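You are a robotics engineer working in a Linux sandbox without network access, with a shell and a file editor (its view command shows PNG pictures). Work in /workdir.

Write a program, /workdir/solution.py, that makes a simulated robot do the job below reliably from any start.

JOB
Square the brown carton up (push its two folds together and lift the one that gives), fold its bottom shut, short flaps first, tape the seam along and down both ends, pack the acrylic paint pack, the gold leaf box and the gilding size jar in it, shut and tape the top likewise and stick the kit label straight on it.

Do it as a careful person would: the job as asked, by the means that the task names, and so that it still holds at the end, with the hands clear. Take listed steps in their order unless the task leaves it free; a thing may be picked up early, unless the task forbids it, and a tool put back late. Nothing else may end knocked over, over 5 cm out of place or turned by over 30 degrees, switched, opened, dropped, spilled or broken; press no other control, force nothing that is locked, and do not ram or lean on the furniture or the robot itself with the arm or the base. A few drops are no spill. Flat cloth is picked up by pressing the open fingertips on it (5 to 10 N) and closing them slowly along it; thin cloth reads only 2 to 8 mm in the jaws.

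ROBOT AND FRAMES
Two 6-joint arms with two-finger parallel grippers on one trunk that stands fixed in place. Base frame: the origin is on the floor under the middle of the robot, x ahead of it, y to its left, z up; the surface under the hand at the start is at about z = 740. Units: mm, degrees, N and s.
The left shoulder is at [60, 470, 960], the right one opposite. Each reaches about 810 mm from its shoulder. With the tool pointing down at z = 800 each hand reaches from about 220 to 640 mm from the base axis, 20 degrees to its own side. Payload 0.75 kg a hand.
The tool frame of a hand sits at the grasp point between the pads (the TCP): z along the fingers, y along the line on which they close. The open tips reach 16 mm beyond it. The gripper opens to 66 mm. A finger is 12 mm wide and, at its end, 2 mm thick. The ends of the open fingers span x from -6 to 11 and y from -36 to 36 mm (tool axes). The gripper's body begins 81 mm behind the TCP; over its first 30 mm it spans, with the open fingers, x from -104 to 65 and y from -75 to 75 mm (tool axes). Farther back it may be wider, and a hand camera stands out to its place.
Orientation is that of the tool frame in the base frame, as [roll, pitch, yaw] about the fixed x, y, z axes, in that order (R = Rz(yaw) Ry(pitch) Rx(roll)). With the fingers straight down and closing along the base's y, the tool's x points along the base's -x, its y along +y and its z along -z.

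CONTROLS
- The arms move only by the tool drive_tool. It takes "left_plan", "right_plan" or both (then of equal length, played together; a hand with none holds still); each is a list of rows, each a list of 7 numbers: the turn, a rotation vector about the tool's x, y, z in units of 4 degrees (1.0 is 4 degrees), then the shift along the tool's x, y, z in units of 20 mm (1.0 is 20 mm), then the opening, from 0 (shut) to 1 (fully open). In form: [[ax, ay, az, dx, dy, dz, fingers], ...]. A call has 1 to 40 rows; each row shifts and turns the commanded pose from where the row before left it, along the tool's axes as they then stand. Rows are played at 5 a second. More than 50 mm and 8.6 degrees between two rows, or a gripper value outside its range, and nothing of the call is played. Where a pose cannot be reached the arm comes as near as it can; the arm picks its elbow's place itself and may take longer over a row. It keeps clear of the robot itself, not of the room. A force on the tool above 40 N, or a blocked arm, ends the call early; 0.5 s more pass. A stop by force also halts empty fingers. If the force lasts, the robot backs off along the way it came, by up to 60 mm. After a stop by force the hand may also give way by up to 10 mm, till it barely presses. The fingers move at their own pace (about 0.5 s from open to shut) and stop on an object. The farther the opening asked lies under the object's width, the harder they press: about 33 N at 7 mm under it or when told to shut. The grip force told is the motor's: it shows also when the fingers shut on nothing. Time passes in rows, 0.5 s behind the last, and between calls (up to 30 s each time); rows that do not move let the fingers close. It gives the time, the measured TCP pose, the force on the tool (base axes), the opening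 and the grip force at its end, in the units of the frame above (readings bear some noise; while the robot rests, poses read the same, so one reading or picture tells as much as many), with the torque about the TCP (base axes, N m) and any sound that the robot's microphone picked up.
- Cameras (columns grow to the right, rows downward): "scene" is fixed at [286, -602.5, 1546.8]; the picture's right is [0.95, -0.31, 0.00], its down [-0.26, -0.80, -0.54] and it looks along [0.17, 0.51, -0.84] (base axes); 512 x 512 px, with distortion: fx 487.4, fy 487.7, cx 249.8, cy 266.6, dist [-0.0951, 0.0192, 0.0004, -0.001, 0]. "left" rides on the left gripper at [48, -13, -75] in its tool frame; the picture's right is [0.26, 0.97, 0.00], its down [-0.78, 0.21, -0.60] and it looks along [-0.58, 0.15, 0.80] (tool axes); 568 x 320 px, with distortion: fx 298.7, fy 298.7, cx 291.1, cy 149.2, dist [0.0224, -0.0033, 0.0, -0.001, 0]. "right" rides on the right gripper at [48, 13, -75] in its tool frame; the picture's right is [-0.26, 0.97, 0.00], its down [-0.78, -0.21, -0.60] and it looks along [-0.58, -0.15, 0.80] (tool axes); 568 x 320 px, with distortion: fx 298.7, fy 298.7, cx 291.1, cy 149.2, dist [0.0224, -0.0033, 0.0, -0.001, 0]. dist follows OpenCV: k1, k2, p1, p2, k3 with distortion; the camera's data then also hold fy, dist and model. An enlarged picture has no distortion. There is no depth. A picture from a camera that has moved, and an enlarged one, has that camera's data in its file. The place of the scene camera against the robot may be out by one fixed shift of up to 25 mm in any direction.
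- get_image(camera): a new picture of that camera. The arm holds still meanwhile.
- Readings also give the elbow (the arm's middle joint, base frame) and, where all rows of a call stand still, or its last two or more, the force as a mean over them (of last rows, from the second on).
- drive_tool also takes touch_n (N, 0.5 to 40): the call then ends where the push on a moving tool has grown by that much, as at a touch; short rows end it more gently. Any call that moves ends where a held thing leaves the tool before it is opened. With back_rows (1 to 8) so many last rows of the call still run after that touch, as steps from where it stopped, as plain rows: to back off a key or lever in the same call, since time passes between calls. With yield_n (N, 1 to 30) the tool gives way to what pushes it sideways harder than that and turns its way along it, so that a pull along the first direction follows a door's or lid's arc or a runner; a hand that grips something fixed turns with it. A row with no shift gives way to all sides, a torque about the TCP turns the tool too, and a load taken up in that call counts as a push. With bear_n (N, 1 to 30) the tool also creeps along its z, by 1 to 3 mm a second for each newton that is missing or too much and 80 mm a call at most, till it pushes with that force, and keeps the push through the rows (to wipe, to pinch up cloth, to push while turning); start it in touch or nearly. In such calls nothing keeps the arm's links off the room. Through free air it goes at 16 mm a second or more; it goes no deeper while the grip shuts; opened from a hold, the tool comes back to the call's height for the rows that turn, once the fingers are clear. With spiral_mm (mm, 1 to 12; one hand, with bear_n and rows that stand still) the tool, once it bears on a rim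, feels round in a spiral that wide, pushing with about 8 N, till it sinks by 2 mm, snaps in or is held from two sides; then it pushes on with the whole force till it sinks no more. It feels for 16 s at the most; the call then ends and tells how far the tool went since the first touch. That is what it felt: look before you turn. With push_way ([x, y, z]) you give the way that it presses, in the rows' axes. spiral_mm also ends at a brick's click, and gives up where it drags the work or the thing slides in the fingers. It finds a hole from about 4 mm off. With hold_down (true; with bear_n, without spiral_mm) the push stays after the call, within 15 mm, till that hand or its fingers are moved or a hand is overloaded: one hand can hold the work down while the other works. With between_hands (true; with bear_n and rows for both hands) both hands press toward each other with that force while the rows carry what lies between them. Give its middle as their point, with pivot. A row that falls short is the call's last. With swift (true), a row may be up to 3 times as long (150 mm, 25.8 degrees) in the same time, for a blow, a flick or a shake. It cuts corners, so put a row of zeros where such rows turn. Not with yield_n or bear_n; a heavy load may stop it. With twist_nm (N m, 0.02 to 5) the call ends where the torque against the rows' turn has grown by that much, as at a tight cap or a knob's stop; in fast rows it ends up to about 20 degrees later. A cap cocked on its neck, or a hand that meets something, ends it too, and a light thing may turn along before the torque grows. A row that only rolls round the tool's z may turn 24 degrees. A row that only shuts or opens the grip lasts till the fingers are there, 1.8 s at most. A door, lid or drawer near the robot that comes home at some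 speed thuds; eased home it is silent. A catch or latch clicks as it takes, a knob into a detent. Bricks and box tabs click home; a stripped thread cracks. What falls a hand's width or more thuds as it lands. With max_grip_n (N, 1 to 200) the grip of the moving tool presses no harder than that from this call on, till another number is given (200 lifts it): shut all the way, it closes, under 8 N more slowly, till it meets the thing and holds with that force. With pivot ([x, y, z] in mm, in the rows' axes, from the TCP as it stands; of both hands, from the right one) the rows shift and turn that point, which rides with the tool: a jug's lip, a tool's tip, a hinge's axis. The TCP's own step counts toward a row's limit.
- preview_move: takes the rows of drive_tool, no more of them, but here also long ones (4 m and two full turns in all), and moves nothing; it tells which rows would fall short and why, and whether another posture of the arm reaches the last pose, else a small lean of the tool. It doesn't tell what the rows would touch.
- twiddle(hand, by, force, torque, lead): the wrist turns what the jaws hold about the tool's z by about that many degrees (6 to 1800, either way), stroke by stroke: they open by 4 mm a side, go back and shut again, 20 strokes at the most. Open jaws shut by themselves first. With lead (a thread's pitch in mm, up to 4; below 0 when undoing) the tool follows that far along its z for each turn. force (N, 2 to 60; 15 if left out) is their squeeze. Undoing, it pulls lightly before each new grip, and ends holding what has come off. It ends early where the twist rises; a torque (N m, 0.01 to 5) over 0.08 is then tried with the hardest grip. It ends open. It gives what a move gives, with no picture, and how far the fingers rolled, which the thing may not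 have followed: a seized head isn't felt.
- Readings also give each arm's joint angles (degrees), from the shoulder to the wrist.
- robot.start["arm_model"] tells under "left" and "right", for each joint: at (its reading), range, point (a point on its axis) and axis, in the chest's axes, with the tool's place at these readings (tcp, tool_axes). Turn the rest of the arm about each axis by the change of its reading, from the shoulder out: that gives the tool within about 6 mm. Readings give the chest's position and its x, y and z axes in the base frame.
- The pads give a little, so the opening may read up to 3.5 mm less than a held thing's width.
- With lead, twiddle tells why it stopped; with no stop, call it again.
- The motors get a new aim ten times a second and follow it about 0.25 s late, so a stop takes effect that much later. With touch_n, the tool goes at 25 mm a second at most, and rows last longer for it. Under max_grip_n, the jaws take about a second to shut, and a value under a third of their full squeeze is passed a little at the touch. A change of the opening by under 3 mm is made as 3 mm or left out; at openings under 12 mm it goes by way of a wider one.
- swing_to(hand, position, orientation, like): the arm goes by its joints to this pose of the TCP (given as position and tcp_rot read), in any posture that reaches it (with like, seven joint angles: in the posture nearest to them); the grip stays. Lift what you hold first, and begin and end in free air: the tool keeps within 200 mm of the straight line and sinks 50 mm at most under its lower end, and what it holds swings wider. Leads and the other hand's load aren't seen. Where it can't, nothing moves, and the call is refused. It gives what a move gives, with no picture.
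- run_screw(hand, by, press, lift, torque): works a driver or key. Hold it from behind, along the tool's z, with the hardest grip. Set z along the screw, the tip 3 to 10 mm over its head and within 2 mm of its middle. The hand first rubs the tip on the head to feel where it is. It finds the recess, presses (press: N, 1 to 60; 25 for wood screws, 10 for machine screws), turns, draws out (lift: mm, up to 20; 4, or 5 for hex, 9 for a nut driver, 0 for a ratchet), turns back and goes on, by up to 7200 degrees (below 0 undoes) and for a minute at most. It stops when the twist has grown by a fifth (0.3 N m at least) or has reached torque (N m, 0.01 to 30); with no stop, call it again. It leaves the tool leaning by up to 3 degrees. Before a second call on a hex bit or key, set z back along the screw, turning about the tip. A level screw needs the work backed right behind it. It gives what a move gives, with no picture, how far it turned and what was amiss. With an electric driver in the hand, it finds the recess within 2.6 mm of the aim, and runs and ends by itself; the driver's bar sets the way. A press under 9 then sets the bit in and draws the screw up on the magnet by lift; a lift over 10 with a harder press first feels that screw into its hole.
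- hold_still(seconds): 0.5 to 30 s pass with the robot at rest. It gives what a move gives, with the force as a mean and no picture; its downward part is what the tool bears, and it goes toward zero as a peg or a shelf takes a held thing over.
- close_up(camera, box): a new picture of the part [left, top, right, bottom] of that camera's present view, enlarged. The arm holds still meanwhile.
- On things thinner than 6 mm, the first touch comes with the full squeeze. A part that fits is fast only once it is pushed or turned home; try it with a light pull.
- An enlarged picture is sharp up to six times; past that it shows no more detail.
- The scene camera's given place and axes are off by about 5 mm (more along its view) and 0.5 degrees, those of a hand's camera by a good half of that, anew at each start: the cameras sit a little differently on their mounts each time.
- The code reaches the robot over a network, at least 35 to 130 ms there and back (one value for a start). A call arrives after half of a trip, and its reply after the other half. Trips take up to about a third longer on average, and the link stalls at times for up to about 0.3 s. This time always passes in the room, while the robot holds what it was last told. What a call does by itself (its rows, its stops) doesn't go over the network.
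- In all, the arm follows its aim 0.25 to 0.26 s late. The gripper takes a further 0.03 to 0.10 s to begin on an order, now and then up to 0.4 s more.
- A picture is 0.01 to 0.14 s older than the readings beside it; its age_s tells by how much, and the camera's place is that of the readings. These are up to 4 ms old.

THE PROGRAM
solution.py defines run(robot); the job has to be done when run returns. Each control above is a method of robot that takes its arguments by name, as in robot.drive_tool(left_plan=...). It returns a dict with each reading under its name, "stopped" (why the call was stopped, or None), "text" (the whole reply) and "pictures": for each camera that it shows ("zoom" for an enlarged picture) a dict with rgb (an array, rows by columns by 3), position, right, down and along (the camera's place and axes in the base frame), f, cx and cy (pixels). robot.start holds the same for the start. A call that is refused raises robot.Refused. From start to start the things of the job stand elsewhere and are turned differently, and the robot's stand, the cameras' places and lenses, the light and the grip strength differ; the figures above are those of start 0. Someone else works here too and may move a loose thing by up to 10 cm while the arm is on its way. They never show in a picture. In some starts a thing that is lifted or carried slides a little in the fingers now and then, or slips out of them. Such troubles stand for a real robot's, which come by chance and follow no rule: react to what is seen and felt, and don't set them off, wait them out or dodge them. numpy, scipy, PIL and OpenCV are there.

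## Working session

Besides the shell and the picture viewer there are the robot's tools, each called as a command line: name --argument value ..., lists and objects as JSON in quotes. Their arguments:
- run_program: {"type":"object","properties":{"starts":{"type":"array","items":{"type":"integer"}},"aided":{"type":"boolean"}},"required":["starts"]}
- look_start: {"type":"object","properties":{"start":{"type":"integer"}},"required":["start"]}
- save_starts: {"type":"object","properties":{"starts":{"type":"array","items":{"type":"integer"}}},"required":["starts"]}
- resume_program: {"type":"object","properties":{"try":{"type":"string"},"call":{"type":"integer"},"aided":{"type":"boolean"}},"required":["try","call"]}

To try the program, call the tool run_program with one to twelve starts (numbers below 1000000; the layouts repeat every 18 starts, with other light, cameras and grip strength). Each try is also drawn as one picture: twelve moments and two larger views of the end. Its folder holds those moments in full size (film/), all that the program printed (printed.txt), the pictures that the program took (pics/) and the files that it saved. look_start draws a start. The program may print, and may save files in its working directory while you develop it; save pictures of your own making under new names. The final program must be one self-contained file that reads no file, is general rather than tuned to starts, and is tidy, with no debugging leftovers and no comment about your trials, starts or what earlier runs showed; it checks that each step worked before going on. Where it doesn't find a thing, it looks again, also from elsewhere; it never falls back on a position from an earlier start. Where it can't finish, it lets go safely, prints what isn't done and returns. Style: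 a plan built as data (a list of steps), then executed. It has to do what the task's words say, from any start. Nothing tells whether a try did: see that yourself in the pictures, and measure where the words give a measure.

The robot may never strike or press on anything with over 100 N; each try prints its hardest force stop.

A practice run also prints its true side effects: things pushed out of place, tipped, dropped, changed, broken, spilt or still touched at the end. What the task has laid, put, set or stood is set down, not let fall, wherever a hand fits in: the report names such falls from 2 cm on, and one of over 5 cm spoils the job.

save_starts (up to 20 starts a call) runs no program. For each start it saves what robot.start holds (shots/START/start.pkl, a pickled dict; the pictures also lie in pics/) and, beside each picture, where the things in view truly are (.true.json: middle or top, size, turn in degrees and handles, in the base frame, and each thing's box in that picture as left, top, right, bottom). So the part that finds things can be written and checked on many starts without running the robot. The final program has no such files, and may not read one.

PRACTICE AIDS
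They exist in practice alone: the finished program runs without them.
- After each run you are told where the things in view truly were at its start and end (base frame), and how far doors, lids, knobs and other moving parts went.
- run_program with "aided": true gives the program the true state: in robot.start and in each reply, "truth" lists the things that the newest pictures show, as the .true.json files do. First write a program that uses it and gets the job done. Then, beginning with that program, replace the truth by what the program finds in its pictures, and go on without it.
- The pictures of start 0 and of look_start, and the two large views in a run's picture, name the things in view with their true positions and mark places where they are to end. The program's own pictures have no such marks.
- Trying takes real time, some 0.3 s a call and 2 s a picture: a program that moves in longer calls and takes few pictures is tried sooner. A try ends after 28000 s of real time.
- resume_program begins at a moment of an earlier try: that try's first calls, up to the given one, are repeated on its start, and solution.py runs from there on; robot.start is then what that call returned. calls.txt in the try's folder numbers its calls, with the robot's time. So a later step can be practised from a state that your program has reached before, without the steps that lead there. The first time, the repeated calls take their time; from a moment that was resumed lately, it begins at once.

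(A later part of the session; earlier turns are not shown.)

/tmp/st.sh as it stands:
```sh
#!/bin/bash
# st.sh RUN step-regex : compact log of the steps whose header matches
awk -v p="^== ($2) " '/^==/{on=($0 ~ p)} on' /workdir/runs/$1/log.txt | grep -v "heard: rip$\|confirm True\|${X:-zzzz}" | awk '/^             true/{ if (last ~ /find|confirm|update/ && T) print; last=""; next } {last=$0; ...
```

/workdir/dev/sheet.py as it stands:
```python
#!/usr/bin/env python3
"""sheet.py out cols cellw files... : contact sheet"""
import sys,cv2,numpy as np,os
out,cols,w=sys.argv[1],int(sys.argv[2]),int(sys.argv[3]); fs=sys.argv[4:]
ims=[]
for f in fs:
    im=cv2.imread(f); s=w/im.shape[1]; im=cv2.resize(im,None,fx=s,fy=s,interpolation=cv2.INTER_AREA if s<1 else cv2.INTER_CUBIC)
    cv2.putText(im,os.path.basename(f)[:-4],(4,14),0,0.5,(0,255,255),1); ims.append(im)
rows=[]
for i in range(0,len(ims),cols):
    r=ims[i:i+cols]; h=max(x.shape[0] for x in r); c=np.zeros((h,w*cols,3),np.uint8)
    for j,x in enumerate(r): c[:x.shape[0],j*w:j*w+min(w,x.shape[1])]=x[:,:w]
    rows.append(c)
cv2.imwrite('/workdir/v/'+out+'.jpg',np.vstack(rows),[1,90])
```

```bash
cd /workdir; cat src/dev_log.py; cat /tmp/b.py /tmp/c.py src/off.py
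```

```text
# ---- logging and checkpoints
CFG = json.load(open('/workdir/src/cfg.json'))
STRENGTH={}; T0=time.time(); LOGF = open('log.txt','w'); NCALL=[0]; LAST={}; TRUTH={}
def log(*a): LOGF.write(' '.join(map(str,a))+'\n'); LOGF.flush()
_call=Rig.call
def call(self,control,**k):
    if NCALL[0]==CFG.get('calls'): NCALL[0]+=1; raise Enough()
    NCALL[0]+=1; r=_call(self,control,**k); LAST.update(r)
    for h in('left','right'): STRENGTH[h]=max(STRENGTH.get(h,0),r.get(h+'_grip_force',0))
    for t in r.get('truth') or []:
        if r.get('pictures'): TRUTH[t['name']]=FRESH[t['name']]=t
    for l in r['text'].split('\n'):
        if l.startswith('heard'): log('     ',l)
    if r.get('stopped'): log('      STOP',r['stopped'])
    return r
Rig.call=call
def status(a):
    e=invert(a.target)@a.pose
    return f"{a.name[0]} {origin(a.pose).round().astype(int)} e{origin(a.pose)-origin(a.target)} r{np.linalg.norm(turn_of(e)):.1f} F{np.round(LAST.get(a.name+'_force',[0])).astype(int)} w{a.width:.1f}"+(f' q{a.joints.round().astype(int)} dq{(a.joints-a.row[:6]).round().astype(int)}' if CFG.get('q') else '')
_play=Rig.play
def play(self,*legs,**o):
    if legs[0].name in CFG.get('split',[]) and len(legs[0].stretches)>CFG.get('chunk',1):
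        k=CFG.get('chunk',1)
        for i in range(0,len(legs[0].stretches),k):
            play(self,*(l._replace(stretches=l.stretches[i:i+k]) for l in legs),**o)
        return
    try: _play(self,*legs,**o)
    finally:
        if legs[0].name not in CFG.get('mute',['near','leave','in','shut','open','above','up']): log(f"  {NCALL[0]:4d} {legs[0].name:8s}",' | '.join(status(l.arm) for l in legs))
    if legs[0].name in CFG.get('snap',[]) : snap(self,legs[0].name)
Rig.play=play
def snap(rig,tag):
    if 'zoom' in CFG and tag not in('carton','items'): r=rig.call('close_up',camera='scene',box=CFG['zoom']); im=r['pictures']['zoom']
    else: r=rig.call('get_image',camera='scene'); im=r['pictures']['scene']
    cv2.imwrite(f'snap_{NCALL[0]:04d}_{tag}.jpg',im['rgb'][...,::-1])
    if r.get('truth'):
        c=true_carton(r['truth'])
        if rig.right.load.weight==GUN_WEIGHT: log('       gun',true_roller(r['truth']))
        log('       true',*([[t['centre'],t.get('yaw'),t.get('tilt')] for t in r['truth'] if t['name'] in CFG['watch']] if 'watch' in CFG else [show(c) if c else None]))
        for a in rig.arms:
            for t in r['truth']:
                if a.load.weight and t['name'] in CFG.get('watch',[]) and 'carton' not in t['name']: log('       in hand',place(invert(a.pose),place(GAUGE[0],t['centre'])))
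    for h in CFG.get('hands',[]): cv2.imwrite(f'snap_{NCALL[0]:04d}_{tag}_{h}.jpg',rig.call('get_image',camera=h)['pictures'][h]['rgb'][...,::-1])
    return r
_swing=Rig.swing
def swing(self,arm,j):
    if np.abs(arm.joints[:3]-j[:3]).max()>.1 and abs(abs(j[4])-BENT)>.01: log('      swing',arm.name,arm.joints,j)
    _swing(self,arm,j)
Rig.swing=swing
def enc(v):
    if isinstance(v,(Carton,Thing)): return ('@',type(v).__name__,{k:enc(x) for k,x in v.__dict__.items()})
    if isinstance(v,Box): return ('@','Box',v._asdict())
    if isinstance(v,list): return [enc(x) for x in v]
    return v
def dec(v):
    if isinstance(v,tuple) and v and isinstance(v[0],str) and v[0]=='@': return globals()[v[1]](**{k:dec(x) for k,x in v[2].items() if k!='spot'})
    if isinstance(v,list): return [dec(x) for x in v]
    return v
def cameras(E): return [E.fixed,*E.hands.values()]
def state(job):
    arms={a.name:{k:(v.__dict__ if k=='load' else v) for k,v in a.__dict__.items()} for a in job.rig.arms}
    return dict(n=NCALL[0],arms=arms,scene={k:enc(v) for k,v in job.scene.__dict__.items()},cams=[(c.error,c.mount,c.table_tone) for c in cameras(job.eyes)],truth=TRUTH,gauge=GAUGE[0])
def save_state(job,name): pickle.dump(state(job),open(name,'wb'))
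def load_state(job,name):
    S=pickle.load(open(name,'rb')); NCALL[0]=S['n']; TRUTH.update(S['truth']); GAUGE[0]=S['gauge']
    for a in job.rig.arms:
        for k,v in S['arms'][a.name].items(): setattr(a,k,Load(**v) if k=='load' else v)
    for k,v in S['scene'].items(): setattr(job.scene,k,dec(v))
    for a,b in zip(job.scene.items,Scene().items): a.across=b.across
    for c,v in zip(cameras(job.eyes),S['cams']): c.error,c.mount,c.table_tone=v
GAUGE=[np.eye(4)]; FRESH={}
def versus(thing):
    if thing.pose is None: return 'none'
    if isinstance(thing,Carton):
        t=true_carton(FRESH.values())
        if t is None: return show(thing)
        t=t.at(GAUGE[0]@t.pose); return show(thing)+'\n             true '+show(t)
    n={'tape gun':'red tape gun','label feeder':'kit label'}.get(thing.name,thing.name); c=origin(thing.boxes()[0].pose if n=='kit label' else thing.pose); s=f'{thing.name} {c[:2]} {heading(thing.pose):.0f}'
    t=FRESH.get(n)
    if t and n!='leaflet': s+=f" err {(c-place(GAUGE[0],t['centre']))[:2]} {wrap(heading(thing.pose)-t['yaw']-90*(n=='kit label')-heading(GAUGE[0]),180) if thing.turns else 0:.1f}"
    return s
FITS=[]; SHOTS=[]
_P=Picture.__init__
def _pinit(s,camera,shot,body):
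    _P(s,camera,shot,body); s.shot=shot; s.n=NCALL[0]; SHOTS[:]=[shot]
    if CFG.get('rec'): pickle.dump(dict(cam=camera.name,shot=shot,body=body,read=s.read),open(f'p{NCALL[0]:04d}.pkl','wb'))
Picture.__init__=_pinit
_refine=Eyes.refine
def refine(s,thing,pictures,*a,**k):
    r=_refine(s,thing,pictures,*a,**k); FITS[:]=[f for f in FITS if f[1] is pictures]+[(r,pictures,s.surroundings(thing))]; return r
Eyes.refine=refine
def spy(name):
    old=getattr(Eyes,name)
    def new(s,thing,*a,**k):
        FITS.clear(); FRESH.clear(); n=NCALL[0]; r='raised'
        try: r=old(s,thing,*a,**k); return r
        finally:
            if FITS:
                last=[f for f in FITS if f[1] is FITS[-1][1]]; b=max(last,key=lambda f:f[0].fit.score); f=b[0].fit
                log(f'    {n:4d} {name} {r} [{f.matched}/{f.shown} d{f.doubt:.1f} n{len(FITS)} p{len(b[1])}]',versus(thing))
                cv2.imwrite(f'look_{n:04d}_{name}.jpg',strip([draw(p,b[0].thing.boxes(),b[2]) for p in b[1][-4:]]))
    setattr(Eyes,name,new)
spy('find'); spy('confirm'); spy('update')
JOB=[]
_ji=Job.__init__
def ji(s,r): _ji(s,r); JOB.append(s)
Job.__init__=ji
def seam_frame(): return invert(top_of(JOB[0].scene.carton)@shift(z=CARD/2))
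def true_roller(truth):
    for t in truth:
        if 'tape gun' in t['name']:
            f=lambda p: place(seam_frame(),place(GAUGE[0],p)); c,h=f(t['centre']),f(t['handles'][0])
            s2=azimuth((c-h)[[0,2]])+np.degrees(math.atan2(17.5,93)); r=c[[0,2]]+141*vec(cos(s2),sin(s2))-50*vec(sin(s2),-cos(s2))
            return f'true slant {s2:.0f} roller [{r[0]:.0f} {c[1]+1.5*(c[1]-h[1]):.0f} {r[1]:.0f}]'
_ih=Eyes.in_hand
def in_hand(s,thing,arm,grip):
    FRESH.clear(); n=NCALL[0]; g=s.glance; P=[]; s.glance=lambda *a:(P.extend(g(*a)),P)[1]
    r=_ih(s,thing,arm,grip); del s.glance; F=seam_frame()
    log(f'    {n:4d} in_hand [{r.fit.matched}/{r.fit.shown} p{len(P)}]',r.fit.values,'nominal',place(F@arm.pose@invert(grip),ROLLER).round(),'seen',place(F@r.thing.pose,ROLLER).round(),true_roller(FRESH.values()))
    cv2.imwrite(f'look_{n:04d}_inhand.jpg',strip([draw(p,r.thing.boxes(),BACKDROP) for p in P]))
    return r
Eyes.in_hand=in_hand
def told(name):
    old=globals()[name]
    def new(job,*a): n=NCALL[0]; r=old(job,*a); log(f'    {n:4d} {name} {r} ({NCALL[0]-n} calls)'); cv2.imwrite(f'look_{n:04d}_{name}.jpg',SHOTS[-1]['rgb'][...,::-1]); return r
    globals()[name]=new
told('tape_shows'); told('item_shows'); told('label_skew')
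_survey=Eyes.survey
def survey(s):
    _survey(s); FRESH.update(TRUTH); t=true_carton(TRUTH.values())
    if t: GAUGE[0]=s.scene.carton.pose@invert(tidy(t).pose)
    log('    edges',s.scene.near_edge,s.scene.left_edge,'gauge',place(GAUGE[0],(400,-100,740))-(400,-100,740),f'{heading(GAUGE[0]):.1f}','offs',*(a.offsets for a in s.rig.arms))
    for th in s.scene.things(): log('      ',versus(th).split('\n')[0])
Eyes.survey=survey
_cal=Eyes.calibrate
def calibrate(s,*a): r=_cal(s,*a); log('    calibrated',r.fit.matched,r.fit.shown,len(a[1])); return r
Eyes.calibrate=calibrate
class Enough(Exception): pass
def run(robot):
    import traceback,builtins
    first=CFG.get('first',0)
    if CFG.get('from'): robot.start['pictures']=pickle.load(open(f"/workdir/runs/{CFG['from']}/start.pkl",'rb'))['pictures']
    pickle.dump(dict(robot.start),open('start.pkl','wb'))
    job=Job(robot); count=[0]
    if CFG.get('from'): load_state(job,f"/workdir/runs/{CFG['from']}/ck{first:02d}.pkl")
    def say(*a):
        log('!!',*a); builtins.print(*a)
        if 'Setback' in a[0]:
            if not isinstance(sys.exc_info()[1],Trouble): log(traceback.format_exc(limit=-4))
            snap(job.rig,'setback'); count[0]+=1
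            if count[0]>CFG.get('setbacks',99): raise Enough()
    globals()['print']=say
    def wrapped(i,step):
        def do(job): log(f'== {i} {step.name} (call {NCALL[0]}, t {LAST.get("time",0):.0f}, real {time.time()-T0:.0f})'); step.do(job)
        def check(job):
            r=step.check(job)
            if r and not os.path.exists(f'ck{i+1:02d}.pkl'): save_state(job,f'ck{i+1:02d}.pkl')
            return r
        return step._replace(do=do,check=check)
    try:
        plan=[wrapped(i,s) for i,s in enumerate(PLAN)][first:CFG.get('upto',99)]
        for step in work_through(job,plan): print('Not done:',step.name)
        if 'experiment' in globals(): experiment(job)
        log('end',NCALL[0],STRENGTH,f'real {time.time()-T0:.0f}'); save_state(job,'ck99.pkl')
    except Enough: log('enough')
    except Exception:
        log(traceback.format_exc(limit=-4)); snap(job.rig,'fail')
import sys; sys.path.insert(0,'/workdir/src')
exec(open('/workdir/src/off.py').read())
np.set_printoptions(precision=1,suppress=True,linewidth=200)
def raw(run,lo,hi):
    d=f'/workdir/runs/{run}'; rig=Rig(Fake(pickle.load(open(d+'/start.pkl','rb')))); E=Eyes(rig,Scene()); cams={'scene':E.fixed,**{a.name:c for a,c in E.hands.items()}}; out=[]
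    for f in sorted(glob.glob(d+'/p[0-9]*.pkl')):
        n=int(f[-8:-4])
        if lo<=n<=hi:
            r=pickle.load(open(f,'rb')); c=cams[r['cam']]
            if c.arm: c.arm.read=r['read']
            p=Picture(c,r['shot'],r['body']); p.shot=r['shot']; p.n=n; out.append(p)
    return E,out
exec(open('/tmp/b.py').read())
E,P=raw('098_start104',1,58); print([(p.n,p.camera.name) for p in P],[c.table_tone for c in (E.fixed,*E.hands.values())])
g=Carton.lying(shift(z=TABLE),FLAT); b=best_sighting(s for p in P[:3] for s in E.locate(g,[p])); print(show(b.thing),b.fit[1:])
r=E.calibrate(b.thing,P[3:24]); print(r.fit[1:],show(r.thing)); print(r.fit.values[12:].reshape(5,6))
sheet([strip([draw(p,r.thing.boxes(),E.surroundings(r.thing))],200) for p in P[3:24:2]+P[23:24]],4)
"""offline vision helpers"""
import sys,glob,copy
for f in ['s1_geom.py','s2_arm.py','s3_world.py']+sorted(glob.glob('/workdir/src/s4_*.py'))+['dev_common.py']: exec(compile(open(f if f[0]=='/' else '/workdir/src/'+f).read(),f,'exec'))
class Fake:
    class Refused(Exception): pass
    def __init__(s,start): s.start=start
def load(run,calibrated=False):
    D=pickle.load(open(glob.glob(f'/workdir/runs/{run}*/rec.pkl')[0],'rb')); rig=Rig(Fake(D['start'])); E=Eyes(rig,Scene())
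    cams={'scene':E.fixed,**{a.name:c for a,c in E.hands.items()}}; P=[]
    def setcal(v):
        rows=v[12:].reshape(5,6).copy(); E.fixed.error=rows[0]
        for i,(a,c) in enumerate(E.hands.items()): a.offsets,c.error=rows[1+i],rows[3+i]
    for r in D['rec']:
        if r['tag'] not in('start','first','cal'): setcal(D['values'])
        c=cams[r['cam']]
        if c.arm: c.arm.read=r['read']
        p=Picture(c,r['shot'],r['body']); p.tag=r['tag']; p.shot=r['shot']; P.append(p)
    if not calibrated: setcal(D['values']*0)
    E.setcal=setcal
    return E,P,D
def sheet(ims,cols,name='a'):
    w=max(i.shape[1] for i in ims); rows=[]
    for i in range(0,len(ims),cols):
        r=ims[i:i+cols]; c=np.zeros((max(x.shape[0] for x in r),w*cols,3),np.uint8)
        for j,x in enumerate(r): c[:x.shape[0],j*w:j*w+x.shape[1]]=x
        rows.append(c)
    cv2.imwrite(f'/workdir/v/{name}.jpg',np.vstack(rows),[1,90])
def free_camera(p,boxes):
    """the picture's own camera correction against the boxes"""
    keep=p.camera.error.copy()
    def sk(v): p.camera.error=keep+v; return boxes
    r=fit([p],sk,vec(30,30,30,5,5,5),(25,14,8,5,3,3),ROBOT_BOXES); sk(r.values); pose=p.pose; p.camera.error=keep
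    return pose,r
def dec(v):
    if isinstance(v,tuple) and v and isinstance(v[0],str) and v[0]=='@': return globals()[v[1]](**{k:dec(x) for k,x in v[2].items() if v[1]=='Box' or k in globals()[v[1]].__dataclass_fields__})
    if isinstance(v,list): return [dec(x) for x in v]
    return v
def replay(run,ck=1):
    """eyes with the checkpoint's state, and a loader for recorded pictures"""
    d=f'/workdir/runs/{run}'; rig=Rig(Fake(pickle.load(open(d+'/start.pkl','rb')))); E=Eyes(rig,Scene()); S=pickle.load(open(f'{d}/ck{ck:02d}.pkl','rb'))
    for a in rig.arms: a.offsets=S['arms'][a.name]['offsets']
    for k,v in S['scene'].items(): setattr(E.scene,k,dec(v))
    cams={'scene':E.fixed,**{a.name:c for a,c in E.hands.items()}}
    for c,v in zip(cams.values(),S['cams']): c.error,c.mount,c.table_tone=v
    def pics(lo,hi):
        out=[]
        for f in sorted(glob.glob(d+'/p[0-9]*.pkl')):
            n=int(f[-8:-4])
            if lo<=n<=hi:
                r=pickle.load(open(f,'rb')); c=cams[r['cam']]
                if c.arm: c.arm.read=r['read']
                p=Picture(c,r['shot'],r['body']); p.shot=r['shot']; p.n=n; out.append(p)
        return out
    return E,pics,S
```

```bash
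cd /workdir; for s in 96 97 99 100 101 103 105 106 107; do echo "--- $s"; grep -h "Setback\|Not done" runs/098_start$s/printed.txt | cut -c1-150 | head -14; done; ls runs/098_start97 | head -80 | tr '\n' ' '
```

```text
--- 96
Setback at 'push its folds together and lift the one that gives': the fold does not give
Setback at 'pack the acrylic paint pack': a move was stopped: stopped in row 7 (left hand): the held thing left the tool; the commanded pose is now th
Setback at 'tape the top': it has not worked
--- 97
Setback at 'push its folds together and lift the one that gives': the fold does not give
Setback at 'push its folds together and lift the one that gives': the fold does not give
Setback at 'tape the bottom': it has not worked
Setback at 'stand it bottom up': cannot find the carton
Setback at 'stand it bottom up': no room or reach to turn the carton
Setback at 'stand it bottom up': no room or reach to turn the carton
Setback at 'stand it bottom up': no room or reach to turn the carton
--- 99
Setback at 'make room for the label': no room or reach to get at the label
--- 100
Setback at 'stand it top up': it has not worked
Setback at 'stand it top up': a move was stopped: stopped in row 1 (right hand): the force on the tool passed its limit at 40 N (the readings are from
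Setback at 'lay it on its side': a move was stopped: stopped in row 35 (left hand): the force on the tool passed its limit at 40 N (the readings are f
Setback at 'spread the long flaps': it has not worked
--- 101
Setback at 'lay the flat carton ready': it has not worked
Setback at 'lay the flat carton ready': no room or reach to square the carton
Setback at 'lay the flat carton ready': no room or reach to square the carton
Setback at 'lay the flat carton ready': no room or reach to square the carton
Setback at 'lay the flat carton ready': no room or reach to square the carton
Setback at 'lay the flat carton ready': no room or reach to square the carton
Not done: lay the flat carton ready
Not done: push its folds together and lift the one that gives
Not done: square the carton up
Not done: stand it bottom up
Not done: fold the short bottom flaps
Not done: fold the long bottom flaps
Not done: tape the bottom
Not done: have the tape gun back in its place
--- 103
--- 105
--- 106
Setback at 'push its folds together and lift the one that gives': the fold does not give
Setback at 'stand it top up': it has not worked
Setback at 'stand it top up': it has not worked
Setback at 'stand it top up': no room or reach to turn the carton
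Setback at 'stand it top up': no room or reach to turn the carton
Setback at 'stand it top up': no room or reach to turn the carton
Setback at 'stand it top up': no room or reach to turn the carton
--- 107
Setback at 'push its folds together and lift the one that gives': the fold does not give
Setback at 'square the carton up': a move was stopped: stopped in row 6 (left hand): the held thing left the tool; the commanded pose is now the measu
Setback at 'fold the long bottom flaps': no room or reach to fold the long flaps
Setback at 'tape the top': it has not worked
calls.txt ck01.pkl ck02.pkl ck03.pkl ck04.pkl ck05.pkl ck06.pkl ck07.pkl film film.png log.txt look_0065_confirm.jpg look_0067_find.jpg look_0070_confirm.jpg look_0077_confirm.jpg look_0088_find.jpg look_0095_confirm.jpg look_0103_confirm.jpg look_0110_find.jpg look_0117_confirm.jpg look_0125_confirm.jpg look_0137_find.jpg look_0140_find.jpg look_0145_confirm.jpg look_0153_confirm.jpg look_0165_find.jpg look_0168_find.jpg look_0175_confirm.jpg look_0181_confirm.jpg look_0192_find.jpg look_0199_confirm.jpg look_0205_confirm.jpg look_0216_find.jpg look_0221_confirm.jpg look_0229_confirm.jpg look_0237_find.jpg look_0250_confirm.jpg look_0258_confirm.jpg look_0264_find.jpg look_0276_confirm.jpg look_0284_confirm.jpg look_0292_update.jpg look_0305_update.jpg look_0319_find.jpg look_0327_confirm.jpg look_0335_confirm.jpg look_0353_update.jpg look_0355_inhand.jpg look_0365_update.jpg look_0367_inhand.jpg look_0382_find.jpg look_0407_tape_shows.jpg look_0416_find.jpg look_0453_find.jpg look_0471_find.jpg look_0490_find.jpg p0000.pkl p0004.pkl p0006.pkl p0007.pkl p0010.pkl p0012.pkl p0014.pkl p0016.pkl p0018.pkl p0020.pkl p0023.pkl p0025.pkl p0027.pkl p0029.pkl p0032.pkl p0034.pkl p0036.pkl p0038.pkl p0040.pkl p0042.pkl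 p0044.pkl p0046.pkl p0049.pkl p0052.pkl 
```

```bash
cd /workdir; T=1 W=190 /tmp/st.sh 098_start97 '6|7' | head -70; cd runs/098_start97; python ../../dev/sheet.py a 2 700 look_0319_find.jpg look_0353_update.jpg look_0365_update.jpg look_0367_inhand.jpg look_0382_find.jpg look_0407_tape_shows.jpg snap_04*
```

```text
== 6 fold the long bottom flaps (call 272, t 548)
 288 press r [388 -130 912] e[0.7 0.2 3.8] r0.5 F[1 1 4] w66.0
 291 fold l [298 -90 932] e[-0.1 0.6 0.6] r1.0 F[0 -2 3] w2.4
 292 update None [128/136 d1.7 n1 p3] up [367.5 -143 866.5] az 125.6 tilt 0 sh 89 fl [0 88 76 88] [-0 1 2 -1]
 true up [368.6 -144.6 866.8] az 125.8 tilt 0 sh 89 fl [0 89 73 88] [-1 0 1 0]
 304 fold r [441 -194 940] e[1.7 1.2 0.3] r0.8 F[3 3 4] w2.4
 305 update None [77/78 d1.6 n1 p3] up [364.5 -141 866.5] az 125.2 tilt 0 sh 88 fl [66 88 41 88] [-0 1 2 -1]
 true up [365.1 -143.1 867.2] az 125.0 tilt 1 sh 88 fl [64 88 43 89] [-0 0 0 0]
 317 catch l [318 -99 952] e[-4 -4.3 7.9] r1.1 F[0 -1 6] w62.9
 319 press l [317 -93 928] e[-7.5 0.3 2.2] r1.1 F[-2 1 9] w51.7
 319 find None [202/231 d1.0 n12 p2] up [366.6 -135.7 866.5] az 125.5 tilt 0 sh 87 fl [90 90 90 90] [-0 1 -1 -2]
 true up [365 -136.8 869.8] az 125.0 tilt 3 sh 87 fl [86 90 82 90] [4 0 -2 0]
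== 7 tape the bottom (call 325, t 633)
 341 lift r [466 -393 856] e[-2.4 1.9 -3.1] r0.3 F[0 0 -9] w21.8
 348 seat r [360 -294 1060] e[-0.7 1.4 -6.9] r0.9 F[-8 -3 -8] w21.8
 349 round r [482 -277 1045] e[-2.4 4.9 -5.3] r1.2 F[-8 -3 -6] w21.8
 353 update None [36/49 d1.6 n6 p2] up [367.4 -133.5 866.5] az 126.0 tilt 0 sh 86 fl [90 90 90 90] [-0 1 -1 -2]
 true up [366.7 -135.3 869.8] az 125.4 tilt 3 sh 87 fl [87 90 84 90] [0 0 -3 0]
 355 in_hand [77/132 p3] [4 0.5 -0.8 -3.6 -1.6 -0.8] nominal [-142 4 -37] seen [-136 4 -37] true slant -85 roller [-141 3 -39]
 heard: rip, rip, rip
 360 start r [418 -182 1096] e[25.8 -34 -8.8] r5.7 F[4 -18 -6] w27.5
 361 away l [323 -95 978] e[-1.8 -2.2 2.3] r0.4 F[1 -1 -4] w64.3
 365 press l [380 -42 898] e[0.6 9 -28.1] r2.8 F[1 -1 2] w0.0
 365 update None [37/69 d1.9 n6 p2] up [367.4 -133.5 866.5] az 126.0 tilt 0 sh 86 fl [90 90 90 90] [-0 1 -1 -2]
 true up [288.6 -42.4 864.1] az 114.4 tilt 4 sh 88 fl [53 89 50 89] [-0 0 0 0]
 367 in_hand [82/119 p3] [9.8 0.9 -3.3 0.5 0.6 1.1] nominal [-7 6 2] seen [-6 17 -2] true slant -95 roller [-8 17 -5]
 heard: snap
 373 finish r [297 13 1056] e[8.1 -8 -5.8] r2.0 F[2 15 -2] w21.8
 379 down r [470 -394 760] e[1.6 0.5 0.1] r0.4 F[-4 -1 2] w21.8
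 382 find None [135/196 d1.4 n94 p10] ly [229.6 188.3 817.6] x [-99.9 -3.5 0] z [-3.5 99.9 0] sh 80 fl [90 2]
 true up [250.6 137.6 861.3] az 91.8 tilt 12 sh 90 fl [51 87 49 87] [-0 2 0 -1]
 407 tape_shows False (6 calls)
!! Setback at 'tape the bottom': it has not worked
 true up [245.7 137.4 865.9] az 89.9 tilt 28 sh 90 fl [52 87 49 87] [0 1 -1 0]
 415 away r [435 -271 1035] e[0.5 -0.8 -2.2] r0.2 F[0 -1 -5] w66.0
 416 away l [19 296 1007] e[1.8 -0.1 0.3] r0.1 F[-4 -6 0] w66.0
 416 find raised [16/16 d15.0 n111 p15] ly [229.6 188.3 817.6] x [-99.9 -3.5 0] z [-3.5 99.9 0] sh 80 fl [90 2]
 true up [291 41.3 865.4] az 63.1 tilt 4 sh 88 fl [55 88 50 88] [2 -0 -1 1]
!! Setback at 'stand it bottom up': cannot find the carton
 true up [289.5 33.7 864.2] az 63.7 tilt 2 sh 88 fl [54 88 50 88] [2 -0 0 0]
 452 away r [449 -370 1018] e[0.2 -1.8 -0] r0.2 F[0 0 -5] w66.0
 453 away l [407 116 1000] e[-0.1 1.4 -2.8] r0.5 F[0 -2 -4] w66.0
 453 find None [101/118 d2.0 n42 p5] up [276.6 78.2 792.2] az 152.1 tilt 0 sh 92 fl [1 1 -0 0] [90 90 90 90]
 true up [289.1 35.9 864.4] az 64.0 tilt 2 sh 88 fl [53 88 50 88] [1 -0 -1 1]
```

View /workdir/v/a.jpg

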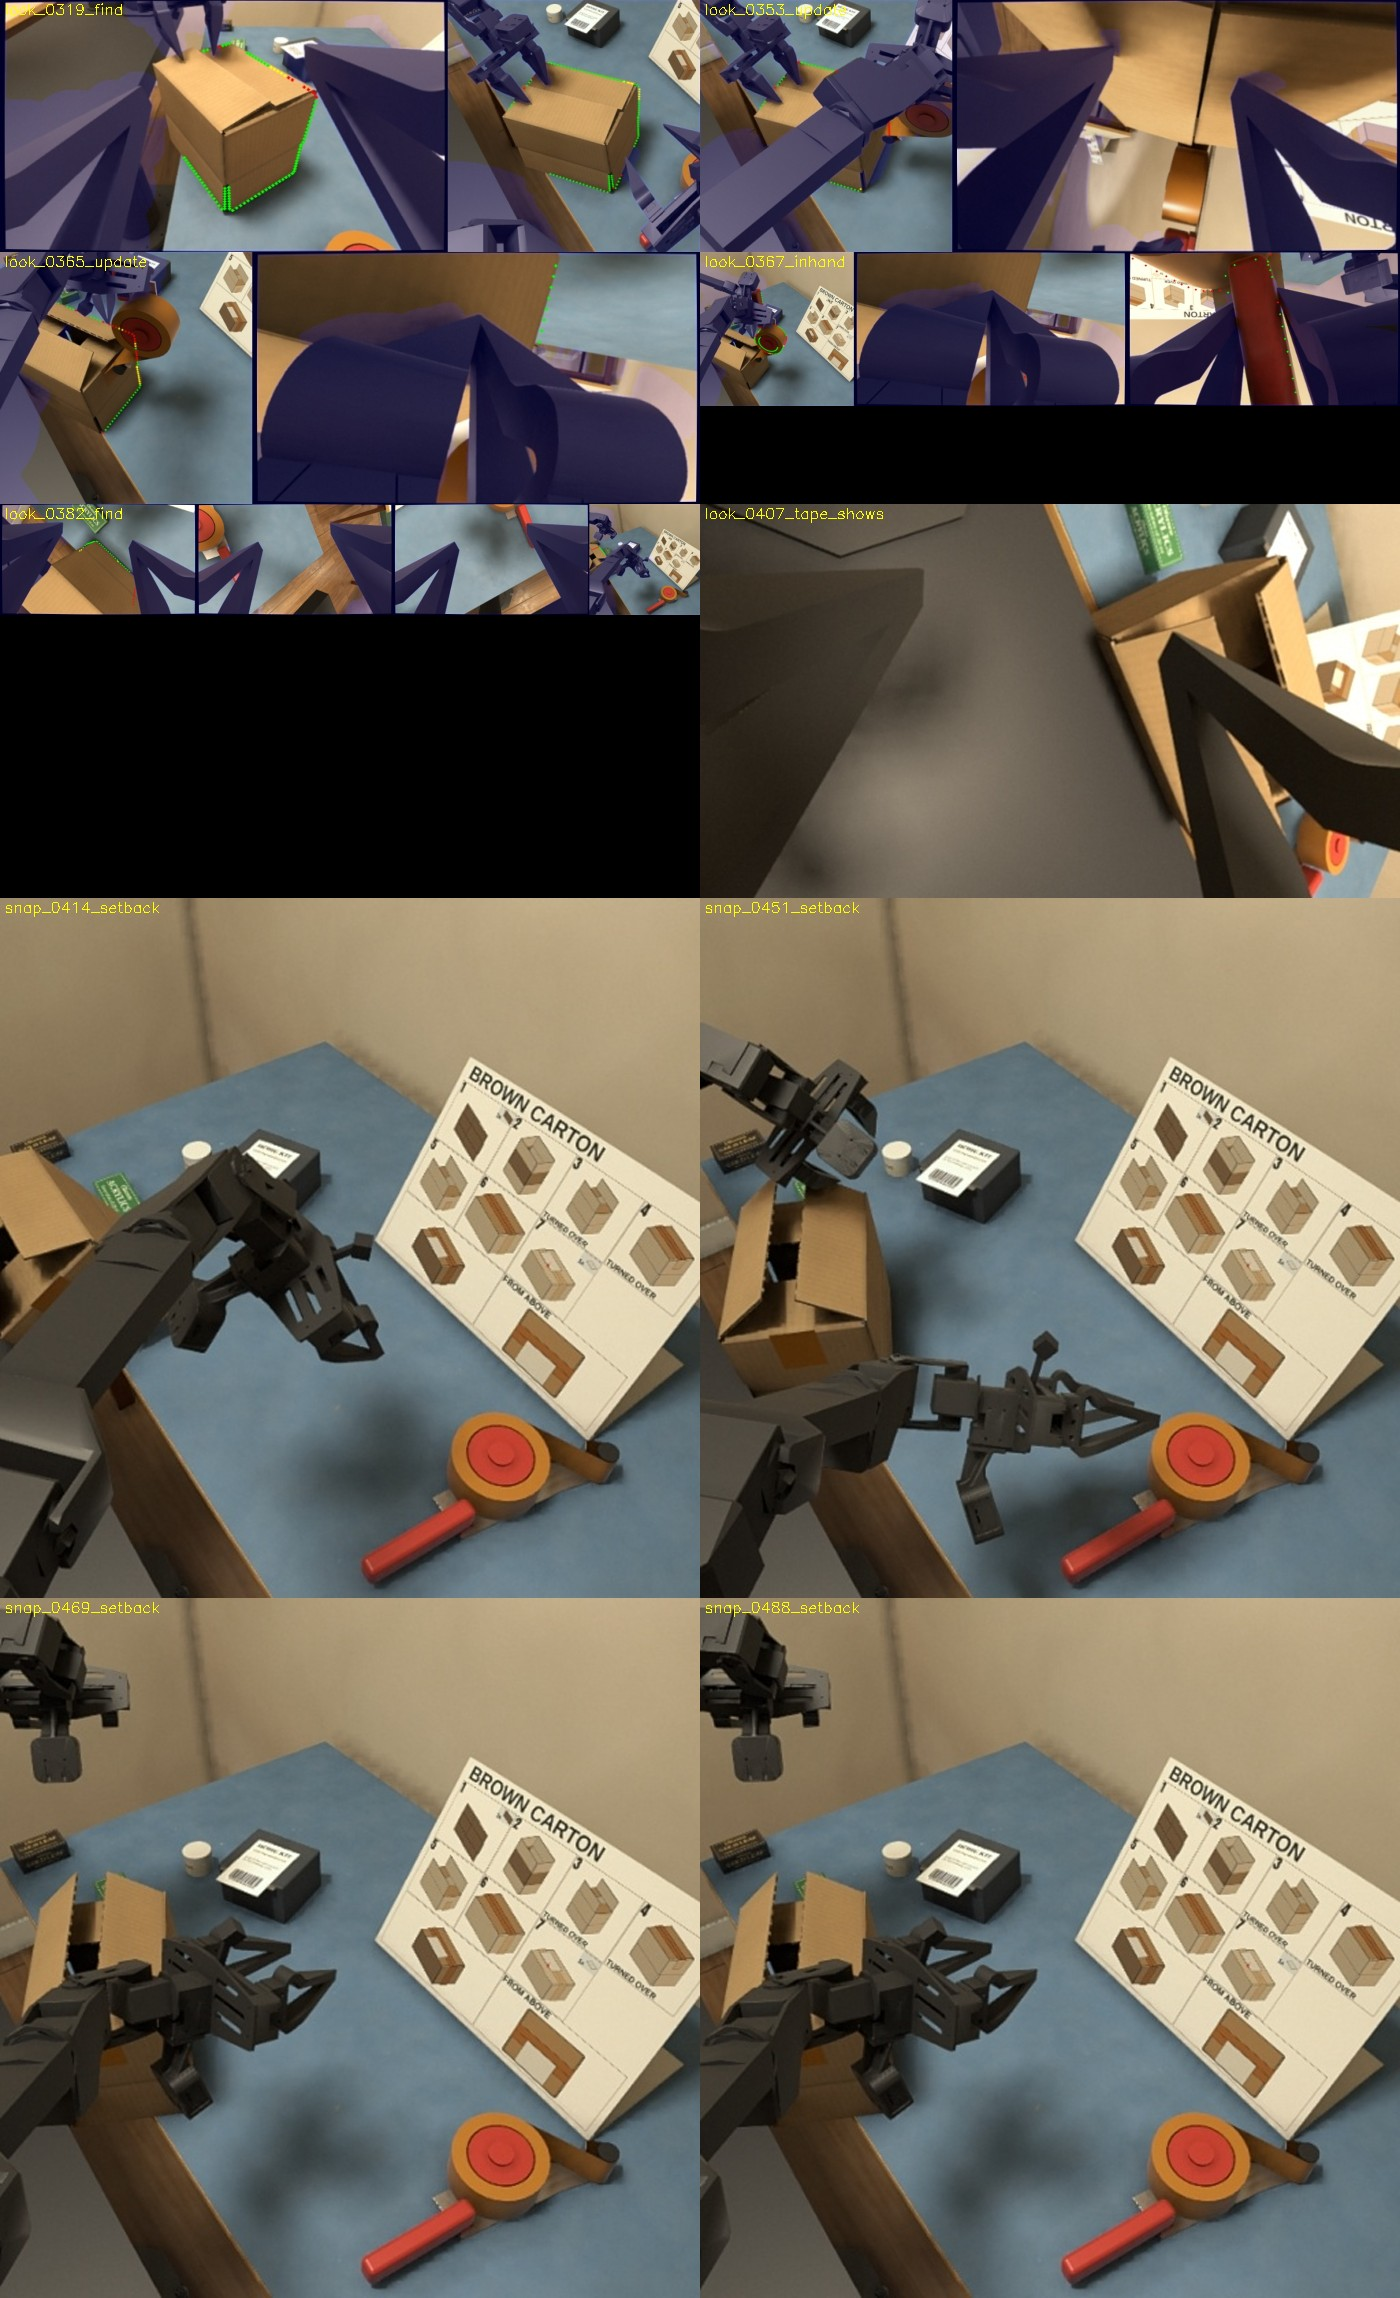

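```bash
cd /workdir; for r in runs/09[678]_start*; do s=$(basename $r); T=1 W=200 /tmp/st.sh $s '6|7|18|19' 2>/dev/null | awk -v s=$s '/^==/{n=$2} /press l/ && (n==6||n==18){p=$0; sub(/.*\] e/,"e",p); f=1; next} f&&/true/{t=$0; sub(/.*tilt/,"tilt",t); f=0} /start r/{x=$0; sub(/.*\] e/,"e",x); print s,n,p,t,"|",x}' ; done | cut -c1-190
```

```text
096_start90 7 e[-6.8 0.8 -0.1] r0.9 F[-1 -1 10] w51.6 tilt 2 sh 87 fl [90 90 89 90] [2 0 -2 0] | e[3.7 2.9 5.1] r1.0 F[-2 -6 0] w21.6
096_start90 19 e[-3.5 -1.3 1.8] r0.7 F[5 -7 7] w51.2 tilt 0 sh 93 fl [88 90 86 90] [90 90 90 0] | e[6.6 -4.6 2.1] r1.3 F[-2 -7 4] w21.6
096_start91 7 e[-9.2 0.2 -0.1] r1.4 F[-2 3 10] w52.0 tilt 3 sh 89 fl [89 90 85 90] [0 0 -1 0] | e[1.6 -3 2.8] r0.4 F[-3 -6 -3] w21.8
096_start92 7 e[0.4 3.4 -1.3] r1.0 F[1 -1 11] w50.7 tilt 2 sh 89 fl [90 90 90 90] [2 -0 0 0] | e[1 -2.4 0.5] r0.4 F[-2 -6 -1] w21.8
096_start92 19 e[-5.6 -1 2.3] r0.8 F[2 -7 7] w51.3 tilt 0 sh 91 fl [86 90 84 89] [90 90 90 0] | e[0.9 -2.7 1.6] r0.5 F[-2 -6 1] w21.8
096_start93 7 e[-2.7 2.9 -0.4] r1.0 F[-1 1 11] w51.2 tilt 2 sh 89 fl [90 90 90 90] [3 -0 -0 0] | e[3 -4.8 3] r0.6 F[-3 -6 0] w21.7
096_start94 7 e[-6.7 -0.5 -1.2] r0.9 F[0 -5 10] w51.6 tilt 2 sh 88 fl [90 90 88 90] [3 0 -2 0] | e[4.3 -4.2 3.1] r1.0 F[-2 -5 0] w21.7
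096_start95 7 e[-6.8 0.1 0.3] r1.6 F[-2 2 9] w50.7 tilt 2 sh 87 fl [90 90 88 90] [2 0 -1 0] | e[2 -2.8 3.3] r0.5 F[0 -4 1] w21.8
098_start100 7 e[-6.9 0.7 0] r1.0 F[-1 -2 11] w50.8 tilt 2 sh 87 fl [90 90 89 90] [2 0 -1 -0] | e[2 -3.6 3] r0.5 F[-3 -6 -1] w21.8
098_start100 19 e[-3.8 -0.4 5.1] r0.5 F[5 -12 7] w51.2 tilt 0 sh 93 fl [86 90 84 90] [90 90 0 0] | e[3.1 -1.9 3.7] r0.4 F[-2 -6 2] w21.8
098_start103 7 e[-5.7 -0.3 0.4] r0.9 F[1 -5 11] w51.5 tilt 2 sh 88 fl [90 90 90 90] [2 0 -1 -0] | e[2.5 -0.6 6.1] r0.9 F[-2 -7 0] w21.8
098_start103 19 e[-6.3 -4 4.5] r0.6 F[5 -10 8] w52.3 tilt 0 sh 93 fl [85 90 82 90] [90 90 90 0] | e[1 -1.2 3.1] r0.6 F[-3 -6 2] w21.8
098_start105 7 e[-6 -0.5 2.8] r0.8 F[1 -3 10] w52.6 tilt 2 sh 88 fl [87 90 84 90] [3 0 -2 0] | e[1 -3.6 1.3] r0.2 F[-3 -6 -1] w21.6
098_start105 19 e[-5.4 -0.3 2] r0.7 F[2 -4 8] w51.0 tilt 0 sh 91 fl [87 90 86 90] [90 90 90 0] | e[2 -2.1 0.3] r0.6 F[-1 -4 2] w21.6
098_start106 7 e[-1.9 0.2 1] r0.7 F[2 -6 11] w51.8 tilt 2 sh 87 fl [87 90 86 90] [0 0 -2 -0] | e[1.8 -0.5 5] r0.6 F[-3 -6 -1] w21.8
098_start107 7 e[-5.7 -0.8 1.4] r0.8 F[2 -7 12] w52.5 tilt 2 sh 89 fl [90 90 89 90] [3 0 -1 0] | e[0.8 -0.2 2.3] r0.5 F[-2 -5 -2] w21.8
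098_start107 19 e[-6 -1.6 3.2] r0.8 F[3 -11 8] w52.5 tilt 0 sh 92 fl [86 90 84 90] [90 90 90 90] | e[1.4 -0.7 2.1] r0.5 F[-4 -6 2] w21.8
098_start96 7 e[-5.9 0.4 2.6] r0.7 F[-2 2 10] w52.8 tilt 2 sh 88 fl [88 90 85 90] [3 0 -2 -0] | e[4.4 -4.9 3.2] r0.8 F[-3 -7 0] w21.8
098_start96 19 e[-4.8 0.5 -0.5] r1.0 F[4 -9 8] w51.8 tilt 0 sh 90 fl [90 90 89 90] [90 90 90 90] | e[4.4 -3.6 3.6] r0.6 F[-2 -5 1] w21.8
098_start97 7 e[-7.5 0.3 2.2] r1.1 F[-2 1 9] w51.7 tilt 3 sh 87 fl [86 90 82 90] [4 0 -2 0] | e[25.8 -34 -8.8] r5.7 F[4 -18 -6] w27.5
098_start99 7 e[-6.1 1.1 1.9] r0.8 F[2 -4 9] w50.3 tilt 2 sh 87 fl [89 90 88 90] [2 0 -2 -0] | e[3.5 -3.7 5] r0.8 F[-3 -8 0] w21.7
098_start99 19 e[-2.4 -0.1 1.1] r0.8 F[4 -8 7] w51.1 tilt 0 sh 93 fl [89 90 89 90] [90 90 90 90] | e[5.2 -2.9 5.6] r0.5 F[-2 -5 5] w21.7
```

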